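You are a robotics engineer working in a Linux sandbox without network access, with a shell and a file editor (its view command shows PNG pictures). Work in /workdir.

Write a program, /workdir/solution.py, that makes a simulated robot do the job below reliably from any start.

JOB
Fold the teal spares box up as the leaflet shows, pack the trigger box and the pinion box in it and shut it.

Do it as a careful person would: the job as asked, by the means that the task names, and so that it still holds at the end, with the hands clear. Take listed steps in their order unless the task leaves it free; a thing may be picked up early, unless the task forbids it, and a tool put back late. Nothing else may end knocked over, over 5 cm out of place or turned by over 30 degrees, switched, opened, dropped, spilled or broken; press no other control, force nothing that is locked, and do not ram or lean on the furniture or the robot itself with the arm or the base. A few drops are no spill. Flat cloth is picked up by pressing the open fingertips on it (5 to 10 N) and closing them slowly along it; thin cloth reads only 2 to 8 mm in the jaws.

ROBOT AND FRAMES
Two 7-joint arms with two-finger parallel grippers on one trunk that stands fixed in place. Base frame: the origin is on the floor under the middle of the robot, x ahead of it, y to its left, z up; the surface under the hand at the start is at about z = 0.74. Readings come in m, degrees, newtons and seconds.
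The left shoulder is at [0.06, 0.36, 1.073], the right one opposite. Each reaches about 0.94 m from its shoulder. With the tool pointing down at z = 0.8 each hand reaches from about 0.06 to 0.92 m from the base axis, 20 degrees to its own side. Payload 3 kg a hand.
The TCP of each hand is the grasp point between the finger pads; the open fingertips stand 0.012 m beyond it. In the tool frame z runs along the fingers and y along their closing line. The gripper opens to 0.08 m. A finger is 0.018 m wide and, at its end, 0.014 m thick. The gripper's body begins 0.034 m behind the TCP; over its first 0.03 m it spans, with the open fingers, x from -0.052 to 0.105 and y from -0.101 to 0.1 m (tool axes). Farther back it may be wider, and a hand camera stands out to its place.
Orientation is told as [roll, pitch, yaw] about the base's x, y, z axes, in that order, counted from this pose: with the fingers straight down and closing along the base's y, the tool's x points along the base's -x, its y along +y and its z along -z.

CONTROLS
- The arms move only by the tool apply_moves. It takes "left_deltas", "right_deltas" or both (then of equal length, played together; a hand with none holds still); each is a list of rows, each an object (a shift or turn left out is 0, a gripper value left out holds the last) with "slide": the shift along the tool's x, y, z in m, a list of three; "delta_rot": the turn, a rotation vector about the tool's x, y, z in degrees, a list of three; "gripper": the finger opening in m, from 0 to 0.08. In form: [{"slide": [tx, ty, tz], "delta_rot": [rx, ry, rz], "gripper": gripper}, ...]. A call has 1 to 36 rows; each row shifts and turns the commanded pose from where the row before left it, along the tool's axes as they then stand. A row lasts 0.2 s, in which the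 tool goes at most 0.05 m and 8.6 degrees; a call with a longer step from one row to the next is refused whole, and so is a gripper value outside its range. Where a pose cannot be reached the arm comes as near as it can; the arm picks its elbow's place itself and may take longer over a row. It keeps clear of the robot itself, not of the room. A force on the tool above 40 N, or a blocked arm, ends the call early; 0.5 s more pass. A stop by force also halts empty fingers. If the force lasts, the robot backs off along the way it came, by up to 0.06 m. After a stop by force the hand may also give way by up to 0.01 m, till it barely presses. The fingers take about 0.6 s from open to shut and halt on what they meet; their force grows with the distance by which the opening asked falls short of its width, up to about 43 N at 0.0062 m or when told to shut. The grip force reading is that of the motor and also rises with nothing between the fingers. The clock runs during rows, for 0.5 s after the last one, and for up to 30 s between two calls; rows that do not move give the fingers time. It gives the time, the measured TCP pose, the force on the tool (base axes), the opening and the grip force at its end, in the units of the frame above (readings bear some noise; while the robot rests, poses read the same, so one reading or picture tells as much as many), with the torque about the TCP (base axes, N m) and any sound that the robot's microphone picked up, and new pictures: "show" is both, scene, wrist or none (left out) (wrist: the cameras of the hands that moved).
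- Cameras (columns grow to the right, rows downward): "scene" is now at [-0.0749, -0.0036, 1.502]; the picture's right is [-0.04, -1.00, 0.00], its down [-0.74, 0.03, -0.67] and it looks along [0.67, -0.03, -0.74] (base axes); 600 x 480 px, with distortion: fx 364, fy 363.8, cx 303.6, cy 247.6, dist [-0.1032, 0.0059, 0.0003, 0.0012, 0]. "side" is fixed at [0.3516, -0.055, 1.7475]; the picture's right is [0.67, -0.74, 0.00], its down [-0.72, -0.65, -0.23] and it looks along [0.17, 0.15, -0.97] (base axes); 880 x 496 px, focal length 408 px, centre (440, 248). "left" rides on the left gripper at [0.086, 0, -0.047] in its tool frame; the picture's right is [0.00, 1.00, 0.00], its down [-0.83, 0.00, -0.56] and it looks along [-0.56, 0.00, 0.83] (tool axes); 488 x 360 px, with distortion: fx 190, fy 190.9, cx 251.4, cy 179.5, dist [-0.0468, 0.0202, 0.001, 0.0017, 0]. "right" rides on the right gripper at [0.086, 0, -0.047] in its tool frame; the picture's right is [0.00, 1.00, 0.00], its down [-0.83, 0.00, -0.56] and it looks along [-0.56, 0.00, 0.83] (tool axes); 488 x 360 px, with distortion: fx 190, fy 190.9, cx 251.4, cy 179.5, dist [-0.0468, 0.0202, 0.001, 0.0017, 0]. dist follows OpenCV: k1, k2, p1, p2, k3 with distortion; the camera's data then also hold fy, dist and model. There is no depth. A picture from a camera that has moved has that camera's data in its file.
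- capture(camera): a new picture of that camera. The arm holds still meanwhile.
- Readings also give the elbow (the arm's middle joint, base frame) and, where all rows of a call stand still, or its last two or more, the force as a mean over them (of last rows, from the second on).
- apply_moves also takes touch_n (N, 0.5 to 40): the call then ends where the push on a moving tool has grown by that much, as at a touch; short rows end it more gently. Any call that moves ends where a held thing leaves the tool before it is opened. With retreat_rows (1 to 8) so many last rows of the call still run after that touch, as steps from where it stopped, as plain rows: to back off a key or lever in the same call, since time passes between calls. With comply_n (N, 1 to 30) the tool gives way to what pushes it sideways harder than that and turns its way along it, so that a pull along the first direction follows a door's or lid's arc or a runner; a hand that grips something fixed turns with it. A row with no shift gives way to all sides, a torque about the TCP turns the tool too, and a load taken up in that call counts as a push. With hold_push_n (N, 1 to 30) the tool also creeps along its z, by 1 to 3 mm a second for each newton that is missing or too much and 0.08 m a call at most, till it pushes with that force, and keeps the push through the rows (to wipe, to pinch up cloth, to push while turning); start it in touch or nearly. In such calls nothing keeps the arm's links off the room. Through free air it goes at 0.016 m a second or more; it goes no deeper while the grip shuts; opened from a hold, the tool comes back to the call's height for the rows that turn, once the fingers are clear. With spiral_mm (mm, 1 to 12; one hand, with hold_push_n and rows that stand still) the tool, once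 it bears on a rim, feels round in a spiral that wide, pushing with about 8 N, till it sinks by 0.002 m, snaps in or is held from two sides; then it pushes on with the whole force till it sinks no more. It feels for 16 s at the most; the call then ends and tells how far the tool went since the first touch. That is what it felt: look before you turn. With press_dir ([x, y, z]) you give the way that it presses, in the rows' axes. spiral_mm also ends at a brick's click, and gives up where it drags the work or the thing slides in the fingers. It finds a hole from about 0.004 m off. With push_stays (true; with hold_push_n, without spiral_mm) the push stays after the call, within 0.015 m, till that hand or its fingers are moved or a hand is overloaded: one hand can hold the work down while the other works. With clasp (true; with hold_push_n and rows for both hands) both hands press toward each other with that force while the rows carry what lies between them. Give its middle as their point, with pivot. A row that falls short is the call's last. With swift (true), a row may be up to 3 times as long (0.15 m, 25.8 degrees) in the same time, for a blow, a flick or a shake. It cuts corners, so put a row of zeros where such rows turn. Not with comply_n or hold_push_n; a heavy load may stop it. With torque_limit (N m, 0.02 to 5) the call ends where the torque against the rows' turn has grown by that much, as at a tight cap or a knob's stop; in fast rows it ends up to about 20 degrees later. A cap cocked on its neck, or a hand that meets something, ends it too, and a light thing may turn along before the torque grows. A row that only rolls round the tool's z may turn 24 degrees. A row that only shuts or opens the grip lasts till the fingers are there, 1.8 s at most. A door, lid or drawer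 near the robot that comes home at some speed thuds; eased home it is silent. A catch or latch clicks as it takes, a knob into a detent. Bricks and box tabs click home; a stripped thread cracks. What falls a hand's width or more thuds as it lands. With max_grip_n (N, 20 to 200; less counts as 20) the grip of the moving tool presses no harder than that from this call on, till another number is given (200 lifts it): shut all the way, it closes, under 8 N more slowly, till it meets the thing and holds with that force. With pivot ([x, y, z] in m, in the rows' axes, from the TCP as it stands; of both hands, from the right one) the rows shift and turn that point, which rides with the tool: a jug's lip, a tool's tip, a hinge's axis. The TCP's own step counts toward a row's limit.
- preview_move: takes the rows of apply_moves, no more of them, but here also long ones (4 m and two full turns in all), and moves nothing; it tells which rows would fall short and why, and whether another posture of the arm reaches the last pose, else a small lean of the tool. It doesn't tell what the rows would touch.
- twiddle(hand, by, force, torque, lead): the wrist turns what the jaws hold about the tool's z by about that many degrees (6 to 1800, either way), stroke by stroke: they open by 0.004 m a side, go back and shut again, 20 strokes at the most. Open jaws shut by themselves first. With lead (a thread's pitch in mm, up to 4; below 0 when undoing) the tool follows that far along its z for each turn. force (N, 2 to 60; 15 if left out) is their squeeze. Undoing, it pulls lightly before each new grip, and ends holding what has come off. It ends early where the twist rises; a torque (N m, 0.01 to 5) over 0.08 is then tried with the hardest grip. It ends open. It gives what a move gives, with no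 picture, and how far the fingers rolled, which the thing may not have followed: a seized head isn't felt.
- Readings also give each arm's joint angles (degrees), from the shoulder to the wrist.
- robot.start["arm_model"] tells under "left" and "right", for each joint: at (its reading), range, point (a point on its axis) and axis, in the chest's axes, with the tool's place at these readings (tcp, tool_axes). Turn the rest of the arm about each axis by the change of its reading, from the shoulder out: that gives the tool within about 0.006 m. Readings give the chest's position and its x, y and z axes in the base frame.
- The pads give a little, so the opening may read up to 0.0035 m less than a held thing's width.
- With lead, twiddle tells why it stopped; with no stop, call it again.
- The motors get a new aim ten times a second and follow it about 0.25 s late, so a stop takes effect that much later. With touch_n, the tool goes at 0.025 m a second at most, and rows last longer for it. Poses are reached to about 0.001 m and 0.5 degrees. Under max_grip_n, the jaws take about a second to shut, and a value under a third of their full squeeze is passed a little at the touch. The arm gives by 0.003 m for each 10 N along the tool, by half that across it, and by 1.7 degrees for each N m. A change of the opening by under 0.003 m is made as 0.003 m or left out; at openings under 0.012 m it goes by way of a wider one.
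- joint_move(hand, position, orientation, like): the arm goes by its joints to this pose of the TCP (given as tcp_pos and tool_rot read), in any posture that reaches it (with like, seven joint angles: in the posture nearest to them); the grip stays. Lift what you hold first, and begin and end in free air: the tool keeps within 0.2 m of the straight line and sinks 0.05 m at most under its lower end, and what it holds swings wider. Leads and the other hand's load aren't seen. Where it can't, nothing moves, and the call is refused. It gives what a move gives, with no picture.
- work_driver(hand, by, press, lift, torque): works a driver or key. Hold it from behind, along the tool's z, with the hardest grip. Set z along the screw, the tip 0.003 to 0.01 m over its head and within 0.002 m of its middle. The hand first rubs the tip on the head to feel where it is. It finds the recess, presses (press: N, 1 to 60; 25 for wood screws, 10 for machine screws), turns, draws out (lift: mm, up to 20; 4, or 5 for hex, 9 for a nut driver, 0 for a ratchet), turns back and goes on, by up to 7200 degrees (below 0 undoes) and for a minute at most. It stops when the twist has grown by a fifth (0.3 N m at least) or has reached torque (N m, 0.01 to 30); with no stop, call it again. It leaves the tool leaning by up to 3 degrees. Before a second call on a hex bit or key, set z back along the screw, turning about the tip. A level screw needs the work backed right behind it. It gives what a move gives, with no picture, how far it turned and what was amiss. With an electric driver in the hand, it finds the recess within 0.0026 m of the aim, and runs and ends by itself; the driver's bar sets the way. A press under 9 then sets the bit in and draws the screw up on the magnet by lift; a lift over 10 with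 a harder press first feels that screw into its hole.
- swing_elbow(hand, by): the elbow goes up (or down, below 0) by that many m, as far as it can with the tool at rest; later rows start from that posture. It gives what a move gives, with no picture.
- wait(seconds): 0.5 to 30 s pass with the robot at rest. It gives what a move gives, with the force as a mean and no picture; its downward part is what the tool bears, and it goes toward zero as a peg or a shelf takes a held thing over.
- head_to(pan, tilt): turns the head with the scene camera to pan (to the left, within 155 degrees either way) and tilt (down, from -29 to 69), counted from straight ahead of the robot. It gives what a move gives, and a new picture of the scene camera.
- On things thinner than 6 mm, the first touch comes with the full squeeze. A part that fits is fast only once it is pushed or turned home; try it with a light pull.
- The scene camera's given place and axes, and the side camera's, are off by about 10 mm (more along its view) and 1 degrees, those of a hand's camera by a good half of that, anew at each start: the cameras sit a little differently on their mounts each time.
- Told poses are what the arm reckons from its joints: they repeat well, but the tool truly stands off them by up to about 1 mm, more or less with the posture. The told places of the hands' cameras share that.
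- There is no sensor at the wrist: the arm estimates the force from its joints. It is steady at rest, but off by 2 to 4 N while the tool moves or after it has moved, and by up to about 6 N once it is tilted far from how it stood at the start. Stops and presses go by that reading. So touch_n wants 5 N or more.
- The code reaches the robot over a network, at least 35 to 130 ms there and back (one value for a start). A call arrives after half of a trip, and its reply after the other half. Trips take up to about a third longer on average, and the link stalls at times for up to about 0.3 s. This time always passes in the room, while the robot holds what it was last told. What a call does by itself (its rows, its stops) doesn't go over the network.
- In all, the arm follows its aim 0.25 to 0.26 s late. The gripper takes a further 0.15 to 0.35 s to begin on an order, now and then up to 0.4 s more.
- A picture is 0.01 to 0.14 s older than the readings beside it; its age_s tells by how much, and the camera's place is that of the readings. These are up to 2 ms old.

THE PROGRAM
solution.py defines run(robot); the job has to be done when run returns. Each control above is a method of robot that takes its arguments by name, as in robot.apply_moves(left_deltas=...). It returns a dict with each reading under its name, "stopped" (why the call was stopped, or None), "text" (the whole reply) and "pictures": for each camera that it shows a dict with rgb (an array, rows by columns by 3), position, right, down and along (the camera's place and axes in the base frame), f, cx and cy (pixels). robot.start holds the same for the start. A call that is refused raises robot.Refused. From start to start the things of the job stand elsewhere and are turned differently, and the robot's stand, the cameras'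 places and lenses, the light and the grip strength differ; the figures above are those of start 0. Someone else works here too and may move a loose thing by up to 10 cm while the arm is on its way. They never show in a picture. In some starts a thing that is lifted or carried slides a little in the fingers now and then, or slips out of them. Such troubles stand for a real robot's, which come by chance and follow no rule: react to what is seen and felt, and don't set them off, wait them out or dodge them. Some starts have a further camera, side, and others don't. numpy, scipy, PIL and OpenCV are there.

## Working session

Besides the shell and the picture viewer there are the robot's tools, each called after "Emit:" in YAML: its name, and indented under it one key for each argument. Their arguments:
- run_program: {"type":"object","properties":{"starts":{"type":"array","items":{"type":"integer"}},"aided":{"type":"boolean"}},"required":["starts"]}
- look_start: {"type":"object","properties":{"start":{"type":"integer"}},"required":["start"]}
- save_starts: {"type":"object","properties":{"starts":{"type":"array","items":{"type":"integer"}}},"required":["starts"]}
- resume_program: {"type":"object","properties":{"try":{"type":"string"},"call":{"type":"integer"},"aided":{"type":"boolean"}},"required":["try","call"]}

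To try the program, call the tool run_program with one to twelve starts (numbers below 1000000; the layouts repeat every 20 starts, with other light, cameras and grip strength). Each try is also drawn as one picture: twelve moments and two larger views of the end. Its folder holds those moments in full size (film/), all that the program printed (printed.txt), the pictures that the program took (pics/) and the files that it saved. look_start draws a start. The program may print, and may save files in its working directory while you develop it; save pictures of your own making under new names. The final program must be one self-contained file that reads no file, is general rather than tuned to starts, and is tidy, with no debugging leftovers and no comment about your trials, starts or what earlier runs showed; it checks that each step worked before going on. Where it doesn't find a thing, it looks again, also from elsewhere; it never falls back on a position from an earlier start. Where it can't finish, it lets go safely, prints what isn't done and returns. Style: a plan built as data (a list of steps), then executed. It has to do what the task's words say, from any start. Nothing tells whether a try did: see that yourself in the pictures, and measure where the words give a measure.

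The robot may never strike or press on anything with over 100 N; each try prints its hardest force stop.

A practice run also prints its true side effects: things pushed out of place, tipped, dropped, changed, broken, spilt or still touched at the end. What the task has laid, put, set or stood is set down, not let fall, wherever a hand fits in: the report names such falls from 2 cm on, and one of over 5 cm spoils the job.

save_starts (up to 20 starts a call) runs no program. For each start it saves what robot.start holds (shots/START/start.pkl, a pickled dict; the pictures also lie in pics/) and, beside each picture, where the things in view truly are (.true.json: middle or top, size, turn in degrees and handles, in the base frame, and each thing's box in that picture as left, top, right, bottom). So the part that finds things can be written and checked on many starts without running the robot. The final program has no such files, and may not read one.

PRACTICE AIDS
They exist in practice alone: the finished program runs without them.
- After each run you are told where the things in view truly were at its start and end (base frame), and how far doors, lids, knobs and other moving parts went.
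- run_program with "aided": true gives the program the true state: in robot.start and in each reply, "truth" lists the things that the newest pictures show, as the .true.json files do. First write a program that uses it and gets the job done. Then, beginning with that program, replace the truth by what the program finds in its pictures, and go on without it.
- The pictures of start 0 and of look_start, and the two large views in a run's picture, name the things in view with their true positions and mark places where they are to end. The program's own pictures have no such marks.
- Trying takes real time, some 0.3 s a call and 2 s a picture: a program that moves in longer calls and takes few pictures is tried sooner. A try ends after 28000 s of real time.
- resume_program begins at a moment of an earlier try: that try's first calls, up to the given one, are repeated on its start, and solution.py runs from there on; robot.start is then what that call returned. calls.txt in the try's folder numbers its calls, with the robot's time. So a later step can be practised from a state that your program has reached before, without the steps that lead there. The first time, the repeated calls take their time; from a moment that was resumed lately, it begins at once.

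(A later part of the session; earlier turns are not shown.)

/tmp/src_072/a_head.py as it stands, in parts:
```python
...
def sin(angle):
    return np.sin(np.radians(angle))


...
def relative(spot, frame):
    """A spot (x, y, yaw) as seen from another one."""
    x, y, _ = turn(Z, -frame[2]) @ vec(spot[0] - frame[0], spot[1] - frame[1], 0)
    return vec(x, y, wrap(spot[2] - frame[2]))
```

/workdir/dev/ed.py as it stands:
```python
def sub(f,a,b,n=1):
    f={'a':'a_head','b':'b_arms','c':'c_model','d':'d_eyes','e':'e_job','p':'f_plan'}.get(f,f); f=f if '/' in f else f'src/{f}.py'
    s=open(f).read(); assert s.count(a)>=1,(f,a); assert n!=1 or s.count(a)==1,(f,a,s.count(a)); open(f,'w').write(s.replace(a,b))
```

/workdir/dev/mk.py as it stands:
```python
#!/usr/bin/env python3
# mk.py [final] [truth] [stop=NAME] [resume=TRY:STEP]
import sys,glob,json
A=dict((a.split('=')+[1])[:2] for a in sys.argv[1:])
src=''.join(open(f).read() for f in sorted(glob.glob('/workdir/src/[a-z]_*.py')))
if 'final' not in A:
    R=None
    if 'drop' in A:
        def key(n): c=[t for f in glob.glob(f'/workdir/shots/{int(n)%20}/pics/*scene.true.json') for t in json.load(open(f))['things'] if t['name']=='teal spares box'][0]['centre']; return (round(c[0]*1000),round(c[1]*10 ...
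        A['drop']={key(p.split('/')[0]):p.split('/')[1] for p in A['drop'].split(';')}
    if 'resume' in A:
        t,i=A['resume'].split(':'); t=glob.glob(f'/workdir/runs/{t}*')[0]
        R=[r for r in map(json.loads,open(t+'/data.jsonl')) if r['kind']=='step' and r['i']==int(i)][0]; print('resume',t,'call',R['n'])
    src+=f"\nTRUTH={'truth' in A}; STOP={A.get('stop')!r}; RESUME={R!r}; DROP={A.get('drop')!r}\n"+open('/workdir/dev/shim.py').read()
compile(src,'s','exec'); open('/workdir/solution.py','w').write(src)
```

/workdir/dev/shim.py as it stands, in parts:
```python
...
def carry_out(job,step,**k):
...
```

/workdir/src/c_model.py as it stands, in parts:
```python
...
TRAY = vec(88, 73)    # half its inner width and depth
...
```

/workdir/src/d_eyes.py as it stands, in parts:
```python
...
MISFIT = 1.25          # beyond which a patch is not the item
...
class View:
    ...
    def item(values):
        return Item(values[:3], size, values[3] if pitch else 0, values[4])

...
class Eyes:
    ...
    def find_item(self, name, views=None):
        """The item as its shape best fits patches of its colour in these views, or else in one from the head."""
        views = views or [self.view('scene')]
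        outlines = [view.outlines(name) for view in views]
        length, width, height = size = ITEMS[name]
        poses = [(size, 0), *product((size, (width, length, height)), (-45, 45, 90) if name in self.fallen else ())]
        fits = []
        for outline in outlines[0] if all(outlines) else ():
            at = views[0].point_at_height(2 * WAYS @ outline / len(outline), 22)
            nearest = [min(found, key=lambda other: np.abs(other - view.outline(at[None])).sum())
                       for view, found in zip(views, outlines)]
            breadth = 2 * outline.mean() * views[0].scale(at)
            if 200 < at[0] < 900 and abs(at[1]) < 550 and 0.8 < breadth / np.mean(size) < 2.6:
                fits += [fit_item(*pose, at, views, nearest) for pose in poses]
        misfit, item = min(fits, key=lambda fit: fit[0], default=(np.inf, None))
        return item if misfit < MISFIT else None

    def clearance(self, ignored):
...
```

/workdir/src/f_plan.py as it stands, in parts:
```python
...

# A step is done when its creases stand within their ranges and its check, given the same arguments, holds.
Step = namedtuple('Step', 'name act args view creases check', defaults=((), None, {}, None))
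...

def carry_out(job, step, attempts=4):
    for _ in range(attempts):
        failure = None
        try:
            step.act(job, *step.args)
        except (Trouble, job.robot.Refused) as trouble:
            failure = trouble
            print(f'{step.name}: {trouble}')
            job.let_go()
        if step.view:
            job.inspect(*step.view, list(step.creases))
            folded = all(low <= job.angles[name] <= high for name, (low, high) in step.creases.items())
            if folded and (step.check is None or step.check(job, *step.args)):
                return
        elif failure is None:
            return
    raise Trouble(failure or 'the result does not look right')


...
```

Emit:
resume_program:
  try: "072_start13"
  call: 366
  aided: true

```text
start 13: the program ran to its end; ended at 938 s after 201 calls; force stops 0; side effects: trigger box was dropped, not set down; trigger box was let fall 5 cm into its place; picture: runs/075_start13/film.png
truly, at the start (base frame, m): teal spares box middle [0.518, 0.062, 0.741], turned 1.0 degrees; trigger box middle [0.41, -0.211, 0.754], turned 143.0 degrees; teal spares box inside top [0.517, 0.064, 0.743], turned 1.0 degrees; pinion box middle [0.589, -0.161, 0.756], turned 9.0 degrees; box leaflet middle [0.805, 0.134, 0.873], turned -84.0 degrees; teal spares box right back ear middle [0.63, 0.168, 0.741], turned to 0.0 degrees (shut 90.0, open 0.0); teal spares box right side middle [0.632, 0.064, 0.741], turned to 0.0 degrees (shut 90.0, open 0.0); teal spares box back wall middle [0.516, 0.166, 0.741], turned to -0.0 degrees (shut 90.0, open 0.0); teal spares box right lid wing middle [0.618, 0.27, 0.741], turned to 0.0 degrees (shut 90.0, open 0.0); teal spares box lid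 middle [0.514, 0.265, 0.741], turned to 0.0 degrees (shut 90.0, open 0.0); teal spares box inner wall middle [0.52, -0.094, 0.741], turned to 0.0 degrees (shut 90.0, open 0.0); teal spares box right front ear middle [0.633, -0.043, 0.741], turned to -0.0 degrees (shut 90.0, open 0.0); teal spares box front wall middle [0.519, -0.042, 0.741], turned to -0.0 degrees (shut 90.0, open 0.0); teal spares box left back ear middle [0.402, 0.163, 0.741], turned to 0.0 degrees (shut 90.0, open 0.0); teal spares box left side middle [0.403, 0.06, 0.741], turned to 0.0 degrees (shut 90.0, open 0.0); teal spares box wall top middle [0.52, -0.068, 0.741], turned to -0.0 degrees (shut 90.0, open 0.0)
truly, at the end (base frame, m): teal spares box middle [0.51, 0.085, 0.741], turned 8.0 degrees; trigger box middle [0.541, 0.096, 0.757], turned 98.0 degrees; teal spares box inside top [0.509, 0.087, 0.743], turned 8.0 degrees; pinion box middle [0.476, 0.052, 0.759], turned -81.0 degrees; teal spares box wall top middle [0.521, 0.007, 0.787], turned to 89.3 degrees (shut 90.0, open 0.0); teal spares box inner wall middle [0.52, 0.011, 0.764], turned to 89.8 degrees (shut 90.0, open 0.0); teal spares box front wall middle [0.521, 0.004, 0.764], turned to 89.4 degrees (shut 90.0, open 0.0); teal spares box right side middle [0.601, 0.098, 0.764], turned to 89.4 degrees (shut 90.0, open 0.0); teal spares box left side middle [0.419, 0.072, 0.764], turned to 89.8 degrees (shut 90.0, open 0.0); teal spares box right front ear middle [0.583, 0.017, 0.764], turned to 89.6 degrees (shut 90.0, open 0.0); teal spares box left front ear middle [0.459, -0.001, 0.764], turned to 89.6 degrees (shut 90.0, open 0.0); teal spares box lid middle [0.488, 0.236, 0.839], turned to 20.4 degrees (shut 90.0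, open 0.0); teal spares box right back ear middle [0.564, 0.174, 0.764], turned to 85.3 degrees (shut 90.0, open 0.0); teal spares box left back ear middle [0.433, 0.155, 0.764], turned to 85.8 degrees (shut 90.0, open 0.0); teal spares box back wall middle [0.496, 0.183, 0.756], turned to 41.1 degrees (shut 90.0, open 0.0); teal spares box right lid wing middle [0.575, 0.234, 0.849], turned to 92.3 degrees (shut 90.0, open 0.0)
truly, parts that move: teal spares box right back ear turns from 90 (shut) to 0 (open) degrees: 0 at the start, -46.8 to 143.8 on the way, 85.3 at the end; teal spares box right side turns from 90 (shut) to 0 (open) degrees: 0 at the start, 0 to 151.2 on the way, 89.4 at the end; teal spares box back wall turns from 90 (shut) to 0 (open) degrees: -0 at the start, -0.1 to 89 on the way, 41.1 at the end; teal spares box right lid wing turns from 90 (shut) to 0 (open) degrees: 0 at the start, 0 to 156.1 on the way, 92.3 at the end; teal spares box lid turns from 90 (shut) to 0 (open) degrees: 0 at the start, -0.2 to 87.7 on the way, 20.4 at the end; teal spares box inner wall turns from 90 (shut) to 0 (open) degrees: 0 at the start, 0 to 109.5 on the way, 89.8 at the end; teal spares box right front ear turns from 90 (shut) to 0 (open) degrees: -0 at the start, -46.8 to 143 on the way, 89.6 at the end; teal spares box front wall turns from 90 (shut) to 0 (open) degrees: -0 at the start, -0.1 to 90.7 on the way, 89.4 at the end
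pack the trigger box: the trigger box is not in the jaws
pack the trigger box: the trigger box is not in the jaws
pack the trigger box: the trigger box is not in the jaws
pack the pinion box: the pinion box is not in the jaws
```

```bash
cd /workdir && cut -c1-170 runs/075_start13/sum.txt | grep -v look
```

```text
17 @366 pack the trigger box
DROP ['-50'] t(36 -42 -89 38)t40 p(37 -307 -0 16)t0
!! pack the trigger box: the trigger box is not in the jaws
  item t right (0.4 2.2 -3.3) w45 p43 z38 true (35 -45 -89) t40 z38
  item t scene (2.8 -0.5 -4.9) w45 p44 z38 true (35 -45 -89) t40 z38
  item t right (0.4 1.8 -2.1) w45 p43 z38 true (35 -45 -89) t40 z38
  item t scene (3.5 -0.1 -7.8) w45 p43 z37 true (35 -45 -89) t40 z38
  item t scene (2.3 -0.4 -4.6) w45 p44 z38 true (35 -45 -89) t40 z38
  item t right (1.0 2.1 -3.1) w45 p44 z38 true (35 -45 -89) t40 z38
  item t scene (-6.1 -0.3 4.4) w45 p-12 z23 true (-47 -282 -179) t0 z14
DROP ['-110'] t(33 -115 -90 36)t44 p(36 -306 -0 16)t0
!! pack the trigger box: the trigger box is not in the jaws
  item t right None true (32 -118 -90) t44 z36
  item t scene (-1.3 -1.1 -1.0) w45 p-45 z38 true (32 -118 -90) t44 z36
  item t right (-0.7 0.7 0.6) w45 p-46 z38 true (32 -118 -90) t44 z36
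  item t scene (-1.1 -1.3 -1.5) w45 p-44 z38 true (32 -118 -90) t44 z36
  item t scene (-1.0 -0.9 -1.9) w45 p-44 z38 true (32 -118 -90) t44 z36
  item t right (-0.7 0.3 0.5) w45 p-46 z38 true (32 -118 -90) t44 z36
  item t scene (-5.2 0.2 2.2) w45 p-12 z23 true (-52 -282 179) t0 z14
DROP ['-72'] t(32 6 90 17)t180 p(36 -307 -0 16)t0
!! pack the trigger box: the trigger box is not in the jaws
18 @489 pack the pinion box
  item p scene None true (35 -310 -1) t0 z16
DROP ['-90'] t(32 6 90 17)t180 p(-38 -105 90 25)t90
!! pack the pinion box: the pinion box is not in the jaws
  item p right (-0.4 1.5 -0.2) w40 p96 z28 true (-39 -108 89) t90 z25
  item p scene None true (-39 -108 89) t90 z25
  item p scene (7.3 3.8 -89.6) w40 p0 z17 true (-39 -108 89) t90 z25
  item p right (-1.2 2.9 0.2) w40 p89 z27 true (-39 -108 89) t90 z25
  item p scene (7.3 3.8 -89.6) w40 p0 z17 true (-39 -108 89) t90 z25
  item p scene (4.6 3.7 8.3) w50 p90 z22 true (-39 -108 89) t90 z25
  item p right (-1.1 2.7 0.2) w40 p89 z27 true (-39 -108 89) t90 z25
  item p scene (-8.9 0.6 -6.3) w40 p20 z25 true (-62 -282 179) t180 z16
```

```bash
cd /workdir
python3 - <<'E'
exec(open('dev/ed.py').read())
sub('p','''def carry_out(job, step, attempts=4):
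    for _ in range(attempts):''','''def carry_out(job, step, attempts=5):
    for remaining in reversed(range(attempts)):''')
sub('p','''            folded = all(low <= job.angles[name] <= high for name, (low, high) in step.creases.items())
            if folded and (step.check is None or step.check(job, *step.args)):
                return
        elif failure is None:
            return
''','''        if step.creases:
            done = all(low <= job.angles[name] <= high for name, (low, high) in step.creases.items())
        elif step.check:
            done = not (failure and remaining) and step.check(job, *step.args)
        else:
            done = not failure
        if done:
            return
''')
sub('p',"# A step is done when its creases stand within their ranges and its check, given the same arguments, holds.","# A step is done when its creases stand within their ranges, or when its check, given the same arguments, holds.")
sub('d','''        return item if misfit < MISFIT else None
''','''        if misfit > MISFIT:
            return None
        if abs(item.pitch) > 75:    # it has fallen over the front wall, so its top faces away from that
            _, y, yaw = relative(item.spot, self.box)
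            return item._replace(pitch=np.copysign(90, (y + TRAY[1]) * sin(yaw)))
        return item
''')
E
python3 dev/mk.py resume=072_start13:17 drop="13/-90,-76,-20,-,-80,-68,-50" stop="shut"
```

```text
resume /workdir/runs/072_start13 call 366
```

Emit:
resume_program:
  try: "072_start13"
  call: 366
  aided: true

```text
start 13: the program ran to its end; ended at 1395 s after 538 calls; force stops 0; side effects: trigger box was let fall 4 cm into its place; picture: runs/076_start13/film.png
truly, at the start (base frame, m): teal spares box middle [0.518, 0.062, 0.741], turned 1.0 degrees; trigger box middle [0.41, -0.211, 0.754], turned 143.0 degrees; teal spares box inside top [0.517, 0.064, 0.743], turned 1.0 degrees; pinion box middle [0.589, -0.161, 0.756], turned 9.0 degrees; box leaflet middle [0.805, 0.134, 0.873], turned -84.0 degrees; teal spares box right back ear middle [0.63, 0.168, 0.741], turned to 0.0 degrees (shut 90.0, open 0.0); teal spares box right side middle [0.632, 0.064, 0.741], turned to 0.0 degrees (shut 90.0, open 0.0); teal spares box back wall middle [0.516, 0.166, 0.741], turned to -0.0 degrees (shut 90.0, open 0.0); teal spares box right lid wing middle [0.618, 0.27, 0.741], turned to 0.0 degrees (shut 90.0, open 0.0); teal spares box lid middle [0.514, 0.265, 0.741], turned to 0.0 degrees (shut 90.0, open 0.0); teal spares box inner wall middle [0.52, -0.094, 0.741], turned to 0.0 degrees (shut 90.0, open 0.0); teal spares box right front ear middle [0.633, -0.043, 0.741], turned to -0.0 degrees (shut 90.0, open 0.0); teal spares box front wall middle [0.519, -0.042, 0.741], turned to -0.0 degrees (shut 90.0, open 0.0); teal spares box left back ear middle [0.402, 0.163, 0.741], turned to 0.0 degrees (shut 90.0, open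 0.0); teal spares box left side middle [0.403, 0.06, 0.741], turned to 0.0 degrees (shut 90.0, open 0.0); teal spares box wall top middle [0.52, -0.068, 0.741], turned to -0.0 degrees (shut 90.0, open 0.0)
truly, at the end (base frame, m): teal spares box middle [0.519, 0.085, 0.741], turned 9.0 degrees; trigger box middle [0.557, 0.07, 0.757], turned 99.0 degrees; teal spares box inside top [0.519, 0.086, 0.743], turned 9.0 degrees; pinion box middle [0.489, 0.052, 0.759], turned 100.0 degrees; teal spares box lid flap middle [0.489, 0.268, 0.916], turned to 64.7 degrees (shut 90.0, open 0.0); teal spares box lid middle [0.493, 0.239, 0.836], turned to 19.3 degrees (shut 90.0, open 0.0); teal spares box left lid wing middle [0.41, 0.211, 0.847], turned to 90.4 degrees (shut 90.0, open 0.0); teal spares box right lid wing middle [0.581, 0.24, 0.847], turned to 92.2 degrees (shut 90.0, open 0.0); red gasket middle [0.556, -0.591, 0.751], turned -81.0 degrees; teal spares box back wall middle [0.503, 0.182, 0.756], turned to 39.5 degrees (shut 90.0, open 0.0); teal spares box left back ear middle [0.44, 0.153, 0.764], turned to 85.7 degrees (shut 90.0, open 0.0); teal spares box right back ear middle [0.571, 0.175, 0.764], turned to 84.7 degrees (shut 90.0, open 0.0); teal spacer ring middle [0.71, -0.567, 0.744], turned -87.0 degrees; brass ring gear middle [0.579, -0.736, 0.745], turned -91.0 degrees; teal spares box left side middle [0.428, 0.07, 0.764], turned to 89.8 degrees (shut 90.0, open 0.0)
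truly, parts that move: teal spares box right back ear turns from 90 (shut) to 0 (open) degrees: 0 at the start, 0 to 85.4 on the way, 84.7 at the end; teal spares box right side turns from 90 (shut) to 0 (open) degrees: 0 at the start, 0 to 89.4 on the way, 89.1 at the end; teal spares box back wall turns from 90 (shut) to 0 (open) degrees: -0 at the start, -0 to 41.9 on the way, 39.5 at the end; teal spares box right lid wing turns from 90 (shut) to 0 (open) degrees: 0 at the start, 0 to 92.3 on the way, 92.2 at the end; teal spares box lid turns from 90 (shut) to 0 (open) degrees: 0 at the start, 0 to 21.2 on the way, 19.3 at the end; teal spares box inner wall turns from 90 (shut) to 0 (open) degrees: 0 at the start, 0 to 89.5 on the way, 89.5 at the end; teal spares box right front ear turns from 90 (shut) to 0 (open) degrees: -0 at the start, -0 to -0 on the way, -0 at the end; teal spares box front wall turns from 90 (shut) to 0 (open) degrees: -0 at the start, -0 to 89.4 on the way, 89.3 at the end
pack the trigger box: the trigger box is not in the jaws
pack the trigger box: the trigger box is not in the jaws
pack the trigger box: the fingers met something on their way down to the trigger box
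pack the trigger box: the fingers met something on their way down to the trigger box
pack the trigger box: the fingers met something on their way down to the trigger box
pack the trigger box: the fingers met something on their way down to the trigger box
pack the trigger box: the fingers met something on their way down to the trigger box
pack the trigger box: the fingers met something on their way down to the trigger box
pack the trigger box: the fingers met something on their way down to the trigger box
pack the trigger box: the fingers met something on their way down to the trigger box
pack the trigger box: the fingers met something on their way down to the trigger box
pack the trigger box: the fingers met something on their way down to the trigger box
pack the pinion box: the pinion box is not to be seen
pack the pinion box: the pinion box is not to be seen
pack the pinion box: the fingers met something on their way down to the pinion box
pack the pinion box: the fingers met something on their way down to the pinion box
pack the pinion box: the fingers met something on their way down to the pinion box
pack the pinion box: the pinion box is not to be seen
pack the pinion box: the fingers met something on their way down to the pinion box
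pack the pinion box: the pinion box is not to be seen
pack the pinion box: the fingers met something on their way down to the pinion box
pack the pinion box: the pinion box is not to be seen
pack the pinion box: the pinion box is not to be seen
Could not pack the pinion box: the pinion box is not to be seen
Not done: pack the pinion box, shut the lid, press the lid level
```

```bash
cd /workdir && cut -c1-170 runs/076_start13/sum.txt | grep -v "look True\|scene"
```

```text
17 @366 pack the trigger box
DROP ['-90'] t(38 -164 92 14)t180 p(37 -307 -0 16)t0
!! pack the trigger box: the trigger box is not in the jaws
DROP ['-76'] t(35 -78 90 62)t179 p(37 -307 -0 16)t0
DROP ['-20'] t(35 -22 90 17)t180 p(37 -307 -0 16)t0
!! pack the trigger box: the trigger box is not in the jaws
!! pack the trigger box: the fingers met something on their way down to the trigger box
!! pack the trigger box: the fingers met something on their way down to the trigger box
!! pack the trigger box: the fingers met something on their way down to the trigger box
!! pack the trigger box: the fingers met something on their way down to the trigger box
!! pack the trigger box: the fingers met something on their way down to the trigger box
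!! pack the trigger box: the fingers met something on their way down to the trigger box
!! pack the trigger box: the fingers met something on their way down to the trigger box
!! pack the trigger box: the fingers met something on their way down to the trigger box
!! pack the trigger box: the fingers met something on their way down to the trigger box
!! pack the trigger box: the fingers met something on their way down to the trigger box
18 @566 pack the pinion box
  item p right None true (-36 -31 90) t0 z19
  item p right None true (-36 -31 90) t0 z19
  item p right None true (-36 -31 90) t0 z19
  item p right None true (-36 -31 90) t0 z19
  item p right None true (-36 -31 90) t0 z19
!! pack the pinion box: the pinion box is not to be seen
  item p right None true (-35 -31 91) t0 z19
  item p right None true (-35 -31 91) t0 z19
  item p right None true (-35 -31 91) t0 z19
  item p right None true (-35 -31 91) t0 z19
!! pack the pinion box: the pinion box is not to be seen
  item p right None true (-35 -31 91) t0 z19
  item p right None true (-35 -31 91) t0 z19
  item p right None true (-35 -31 91) t0 z19
!! pack the pinion box: the fingers met something on their way down to the pinion box
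  item p right None true (-35 -31 91) t0 z19
  item p right None true (-35 -31 91) t0 z19
  item p right None true (-35 -31 91) t0 z19
!! pack the pinion box: the fingers met something on their way down to the pinion box
  item p right None true (-35 -30 91) t0 z19
  item p right None true (-35 -30 91) t0 z19
  item p right None true (-35 -30 91) t0 z19
!! pack the pinion box: the fingers met something on their way down to the pinion box
  item p right None true (-36 -31 91) t0 z19
  item p right None true (-36 -31 91) t0 z19
  item p right None true (-36 -31 91) t0 z19
  item p right None true (-36 -31 91) t0 z19
!! pack the pinion box: the pinion box is not to be seen
  item p right None true (-36 -30 91) t0 z19
  item p right None true (-36 -30 91) t0 z19
  item p right None true (-36 -30 91) t0 z19
!! pack the pinion box: the fingers met something on their way down to the pinion box
  item p right None true (-36 -31 91) t0 z19
  item p right None true (-36 -31 91) t0 z19
  item p right None true (-36 -31 91) t0 z19
  item p right None true (-36 -31 91) t0 z19
!! pack the pinion box: the pinion box is not to be seen
!! pack the pinion box: the fingers met something on their way down to the pinion box
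  item p right None true (-35 -31 91) t0 z19
  item p right None true (-35 -31 91) t0 z19
  item p right None true (-35 -31 91) t0 z19
  item p right None true (-35 -31 91) t0 z19
!! pack the pinion box: the pinion box is not to be seen
  item p right None true (-36 -31 91) t0 z19
  item p right None true (-36 -31 91) t0 z19
  item p right None true (-36 -31 91) t0 z19
  item p right None true (-36 -31 91) t0 z19
!! pack the pinion box: the pinion box is not to be seen
  item p right None true (-35 -31 91) t0 z19
!! Could not pack the pinion box: the pinion box is not to be seen
!! Not done: pack the pinion box, shut the lid, press the lid level
```

```bash
cd /workdir && wc -l src/* && cat src/a_head.py src/b_arms.py src/c_model.py
```

```text
   54 src/a_head.py
  184 src/b_arms.py
  129 src/c_model.py
  365 src/d_eyes.py
  555 src/e_job.py
   78 src/f_plan.py
 1365 total
"""Fold the teal spares box as its leaflet shows, pack the two part boxes in it and shut it.

Lengths are in mm and angles in degrees. The hands are steered by their fingertips in the box frame: its
origin is on the bench under the middle of the box's base, y runs toward the lid (the robot's left), x runs
away from the robot and z is up. Card springs back, so every crease is bent too far and held for a while.
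"""
from collections import namedtuple
from contextlib import suppress
from itertools import product

import cv2
import numpy as np
from scipy.optimize import least_squares, minimize
from scipy.spatial.transform import Rotation

X, Y, Z = np.eye(3)
LEFT, RIGHT = HANDS = ('left', 'right')


class Trouble(Exception):
    """Something did not go as planned."""


def vec(*values):
    return np.array(values, float)


def sin(angle):
    return np.sin(np.radians(angle))


def cos(angle):
    return np.cos(np.radians(angle))


def turn(axis, angle=1.0):
    return Rotation.from_rotvec(np.asarray(axis, float) * angle, degrees=True).as_matrix()


def wrap(angle, period=360):
    return (angle + period / 2) % period - period / 2


def placed(points, spot):
    """Points of a thing that stands at spot = (x, y, yaw), in the frame that the spot is given in."""
    return np.asarray(points, float) @ turn(Z, spot[2]).T + vec(spot[0], spot[1], 0)


def relative(spot, frame):
    """A spot (x, y, yaw) as seen from another one."""
    x, y, _ = turn(Z, -frame[2]) @ vec(spot[0] - frame[0], spot[1] - frame[1], 0)
    return vec(x, y, wrap(spot[2] - frame[2]))


# ---------------------------------------------------------------- moving the hands

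TIP = 12          # how far the fingertips stand beyond the TCP
HALF_FINGER = 9   # half the width of a finger
THICK_FINGER = 14
FINGERS_DOWN = np.diag([-1.0, 1.0, -1.0])

Pose = namedtuple('Pose', 'at rot gap', defaults=(None, None, None))
STILL = Pose()


def tool(camera, lean=0, toward=None):
    """Fingers down with the hand camera on the given side; the wrist leans to that side, or to another."""
    upright = np.stack([camera, np.cross(-Z, camera), -Z], axis=1)
    return turn(np.cross(Z, camera if toward is None else toward), lean) @ upright


def arm_chain(model, joints):
    """TCP, tool axes and joint places of an arm, in the chest's frame (m)."""
    rot, shift, places = np.eye(3), np.zeros(3), []
    for axis, point, change in zip(model['axis'], model['point'], np.asarray(joints) - model['at']):
        places.append(rot @ point + shift)
        joint = turn(axis, change)
        shift, rot = shift + rot @ (point - joint @ point), rot @ joint
    return rot @ model['tcp'] + shift, rot @ np.transpose(model['tool_axes']), places


def elbow_swing(places):
    """How far the elbow is swung outward from straight above the line from shoulder to wrist."""
    line = (places[4] - places[0]) / np.linalg.norm(places[4] - places[0])
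    out, up = np.cross(Z, line) * np.sign(places[0][1]), Z - line * line[2]
    elbow = places[3] - places[0]
    return np.degrees(np.arctan2(elbow @ out, elbow @ up))


def posture(model, tcp, rot, swing):
    """Joint angles for a pose with the elbow swung out, which lets the two wrists work close together."""
    def misfit(joints):
        at, axes, places = arm_chain(model, joints)
        twist = Rotation.from_matrix(axes @ rot.T).as_rotvec(degrees=True)
        return np.r_[(at - tcp) * 1000, twist * 3, (elbow_swing(places) - swing) * 0.3]

    low, high = np.array(model['range'], float).T
    low[1] = 0
    fits = [least_squares(misfit, [-20, 55, 65, 115, -65, 55, roll], bounds=(low + 4, high - 4), max_nfev=40)
            for roll in (-130, 40)]
    return min(fits, key=lambda fit: fit.cost + 1e-5 * abs(fit.x[6] + 45)).x


class Arms:
    """Turns fingertip poses in a frame on the bench into the robot's calls."""

    def __init__(self, robot):
        self.robot, self.state = robot, robot.start
        self.bench = 740.0
        self.clicks = 0
        self.frame = vec(0, 0, 0)
        self.aim = {hand: self.measured(hand) for hand in HANDS}
        self.unsure = set()    # hands whose aim the robot has changed by itself, at a stop or in a push

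    def to_base(self, at, rot):
        return placed(at, self.frame) + Z * self.bench, turn(Z, self.frame[2]) @ rot

    def from_base(self, at, rot):
        back = turn(Z, -self.frame[2])
        return Pose(back @ (at - vec(self.frame[0], self.frame[1], self.bench)), back @ rot)

    def shift_frame(self, by):
        self.frame = vec(*placed(by, self.frame)[:2], self.frame[2])

    def measured(self, hand):
        rot = Rotation.from_euler('xyz', self.state[hand + '_tool_rot'], degrees=True).as_matrix() @ FINGERS_DOWN
        return vec(*self.state[hand + '_tcp_pos']) * 1000 + rot[:, 2] * TIP, rot

    def pose(self, hand):
        return self.from_base(*self.measured(hand))

    def gap(self, hand):
        return self.state[hand + '_opening'] * 1000

    def force(self, hand):
        return turn(Z, -self.frame[2]) @ self.state[hand + '_wrist_force']

    def take_as_aim(self, hand):
        self.aim[hand] = self.measured(hand)

    def rows(self, hand, poses, step):
        """Rows that lead through the poses, each with the aim that it leaves behind."""
        at, rot = self.from_base(*self.aim[hand])[:2]
        rows = []
        for pose in poses:
            goal = at if pose.at is None else vec(*pose.at)
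            twist = Rotation.from_matrix(rot.T @ (rot if pose.rot is None else pose.rot)).as_rotvec(degrees=True)
            angle = np.linalg.norm(twist)
            count = int(np.ceil(max((np.linalg.norm(goal - at) + TIP * np.radians(angle)) / step, angle / 8, 1)))
            shift = (goal - at) / count
            for _ in range(count):
                new_rot = rot @ turn(twist / count)
                slide = rot.T @ (shift - TIP * (new_rot[:, 2] - rot[:, 2])) / 1000
                row = {'slide': slide.tolist(), 'delta_rot': (twist / count).tolist()}
                if pose.gap is not None:
                    row['gripper'] = float(np.clip(pose.gap, 0, 80)) / 1000
                at, rot = at + shift, new_rot
                rows.append((row, self.to_base(at, rot)))
        return rows

    def play(self, paths, step=45, **options):
        """Moves the hands along their paths together. Returns 'touch' or 'slip' where one ended the move."""
        rows = {hand: self.rows(hand, poses, step) for hand, poses in paths.items()}
        length = max(map(len, rows.values()))
        for hand_rows in rows.values():
            hand_rows += [({'slide': [0, 0, 0]}, hand_rows[-1][1])] * (length - len(hand_rows))
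        for first in range(0, length, 36):
            part = {hand: hand_rows[first:first + 36] for hand, hand_rows in rows.items()}
            deltas = {hand + '_deltas': [row for row, _ in part[hand]] for hand in part}
            self.state = self.robot.apply_moves(**deltas, **options)
            self.clicks += self.state['text'].count('click')
            stop = self.state['stopped']
            short = any(words in self.state['text'] for words in ('out of reach', 'would meet'))
            for hand in part:
                self.aim[hand] = part[hand][-1][1]
                if stop or short or 'hold_push_n' in options:
                    self.take_as_aim(hand)
                    self.unsure.add(hand)
                elif hand in self.unsure and np.linalg.norm(self.force(hand)) < 6:
                    self.unsure.remove(hand)
                    if np.linalg.norm(self.aim[hand][0] - self.measured(hand)[0]) > 2.5:
                        self.take_as_aim(hand)
            if stop and 'changed by as much' in stop:
                return 'touch'
            if stop and 'left the tool' in stop:
                return 'slip'
            if stop or short:
                raise Trouble(stop or 'an arm fell short of its pose')
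        return None

    def go(self, hand, *poses, **options):
        return self.play({hand: poses}, **options)

    def travel(self, hand, at, rot, swing=50):
        """Goes through free air by the joints, so that the elbow ends where it is wanted."""
        at, rot = self.to_base(at, rot)
        tcp = (at - rot[:, 2] * TIP) / 1000
        like = posture(self.robot.start['arm_model'][hand], tcp - self.state['chest position'], rot, swing)
        angles = Rotation.from_matrix(rot @ FINGERS_DOWN).as_euler('xyz', degrees=True)
        self.state = self.robot.joint_move(hand=hand, position=tcp.tolist(), orientation=angles.tolist(),
                                           like=like.tolist())
        self.aim[hand] = at, rot
        self.unsure.discard(hand)
        if self.state['stopped']:
            self.take_as_aim(hand)
            raise Trouble(self.state['stopped'])

    def wait(self, seconds):
        self.state = self.robot.wait(seconds=seconds)

    def touch(self, hand, *points, force=6, step=2):
        """Feels its way through the points; returns where it met something."""
        if self.go(hand, *map(Pose, points), touch_n=force, step=step) != 'touch':
            raise Trouble('a hand met nothing where it should have')
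        return self.pose(hand).at

    def push(self, hand, force, way=-Z, rows=3, **options):
        along = self.pose(hand).rot.T @ way / np.linalg.norm(way)
        self.go(hand, *[STILL] * rows, hold_push_n=force, press_dir=along.tolist(), **options)

    def hold(self, hand, at, force, way=-Z):
        """Presses the card down at a point and keeps it so."""
        self.go(hand, Pose(at + Z * 10))
        self.touch(hand, at - Z * 8)
        self.push(hand, force, way, push_stays=True)

    def rise(self, hand, height=110):
        """Goes straight up. A hand that was pressing ends too low, so it measures and goes on."""
        for _ in range(4):
            self.take_as_aim(hand)
            x, y, z = self.pose(hand).at
            if z > height - 2:
                return
            with suppress(Trouble):
                self.go(hand, Pose((x, y, height)))
        raise Trouble(f'the {hand} hand cannot rise freely')


# ---------------------------------------------------------------- the things of the job

CARD = 3.0
WALL_HEIGHT = 48.0
TRAY = vec(88, 73)    # half its inner width and depth

Panel = namedtuple('Panel', 'parent hinge out length outline')


def panel(parent, out, hinge, outline):
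    """A panel whose crease lies `hinge` along `out`; its outline is given as (depth, across) on the flat blank."""
    across = Y if out[0] else X
    points = np.array([out * (hinge + depth) + across * side + Z * CARD / 2 for depth, side in outline])
    if np.cross(points, np.roll(points, -1, axis=0))[:, 2].sum() < 0:
        points = points[::-1]
    return Panel(parent, out * hinge, out, max(depth for depth, _ in outline), points)


def mirrored(half):
    return half + [(depth, -side) for depth, side in half[::-1]]


def blank():
    panels = {
        'base': panel(None, Y, -81.5, mirrored([(0, 91.5), (163, 91.5)])),
        'front wall': panel('base', -Y, 81.5, mirrored([(0, 93), (45, 93)])),
        'wall top': panel('front wall', -Y, 126.5, mirrored([(0, 87), (6.5, 87)])),
        'inner wall': panel('wall top', -Y, 133, mirrored([(0, 87), (43, 87)])),
        'back wall': panel('base', Y, 81.5, mirrored([(0, 91.5), (45.5, 91.5)])),
        'lid': panel('back wall', Y, 127, mirrored([(0, 87), (153, 87)])),
        'flap': panel('lid', Y, 280, mirrored([(0, 82), (36, 71)])),
    }
    for name, sign in (('far', 1), ('near', -1)):
        side = f'{name} side'
        panels[side] = panel('base', X * sign, 91.5, mirrored([(0, 78), (45.5, 78)]))
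        panels[f'{name} front ear'] = panel(side, -Y, 78, [(depth, sign * x) for depth, x in (
            (0, 94.5), (58, 94.5), (58, 126), (38, 135.5), (0, 135.5))])
        panels[f'{name} back ear'] = panel(side, Y, 78, [(depth, sign * x) for depth, x in (
            (0, 94.5), (52, 94.5), (52, 126), (33, 135.5), (0, 135.5))])
        panels[f'{name} wing'] = panel('lid', X * sign, 87, [
            (0, 133), (9, 135), (20, 145), (30, 160), (37, 173), (37, 262), (0, 275)])
    return panels


PANELS = blank()
ITEMS = {'trigger box': (75, 45, 28), 'pinion box': (50, 40, 32)}
Item = namedtuple('Item', 'spot size pitch z')    # tipped by `pitch` about its second axis, with its middle at z


def on_chain(angles, reach, proud=0.0):
    """A point `reach` along the back wall, the lid or the flap (by how many angles are given), outside it."""
    at, slope = vec(0, 81.5, CARD / 2), 0
    for angle, length in zip(angles, [45.5, 153][:len(angles) - 1] + [reach]):
        slope += angle
        at = at + length * vec(0, cos(slope), sin(slope))
    return at + (CARD / 2 + proud) * vec(0, sin(slope), -cos(slope))


def corners(item, frame=(0, 0, 0)):
    points = np.array(list(product((-0.5, 0.5), repeat=3))) * item.size
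    return placed(points @ turn(Y, item.pitch).T + Z * item.z, relative(item.spot, frame))


def panel_frames(spot, angles):
    """For each panel, the rotation and shift that take it from the flat blank to its place on the bench."""
    frames = {None: (turn(Z, spot[2]), vec(spot[0], spot[1], 0))}
    for name, part in PANELS.items():
        rot, shift = frames[part.parent]
        fold, hinge = turn(np.cross(part.out, Z), angles[name]), part.hinge + Z * CARD / 2
        frames[name] = rot @ fold, shift + rot @ (hinge - fold @ hinge)
    return frames


def within(points, outline):
    """Which points lie inside a convex outline that runs anticlockwise."""
    along = np.roll(outline, -1, axis=0) - outline
    offset = points[:, None] - outline
    return (along[:, 0] * offset[..., 1] - along[:, 1] * offset[..., 0] >= 0).all(axis=1)


def edge_samples(part, spacing=7):
    """Points on a panel's outline, their outward normals, and which of them are cut edge and not crease."""
    points, normals = [], []
    for a, b in zip(part.outline, np.roll(part.outline, -1, axis=0)):
        length = np.linalg.norm(b - a)
        for share in np.linspace(3.5 / length, 1 - 3.5 / length, int(length // spacing)):
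            points.append(a + share * (b - a))
            normals.append(np.cross(b - a, Z) / length)
    points, normals = np.array(points), np.array(normals)
    joined = [within(points + 0.5 * normals, other.outline) for other in PANELS.values()]
    return points, normals, ~np.any(joined, axis=0)


EDGES = {name: edge_samples(part) for name, part in PANELS.items()}


def carried_by(names):
    """The panels that move when these creases do."""
    moved = list(names)
    for name, part in PANELS.items():
        if part.parent in moved and name not in moved:
            moved.append(name)
    return moved


def in_the_way(item, *places):
    """Whether an item lies where the blank, at one of these places, and the fingers round it need the bench."""
    x, y, _ = np.concatenate([corners(item, place) for place in places]).T
    return bool(np.any((np.abs(x) < 185) & (y > -220) & (y < 350)))


def place_in_tray(size, wanted, others):
    """The place nearest to the wanted one where an item, lengthwise along y, and the fingers beside it fit in."""
    length, width, _ = size
    outline = np.array([(x * side, y, 0) for x, reach in ((width / 2, length / 2), (width / 2 + 18, HALF_FINGER))
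                        for side in (-1, 0, 1) for y in np.linspace(-reach, reach, 5)])

    def room(at):
        points = outline + (*at, 0)
        gaps = [TRAY - np.abs(points[:, :2])]
        for other in others:
            seen = (points - vec(*other.spot[:2], 0)) @ turn(Z, other.spot[2])
            gaps.append((np.abs(seen) - np.divide(other.size, 2))[:, :2].max(axis=1))
        return min(gap.min() for gap in gaps)

    best = max(product(range(-48, 49, 3), repeat=2), key=lambda at: min(room(at), 10) - np.hypot(*wanted - vec(*at)) / 100)
    return best if room(best) > 4 else None
```

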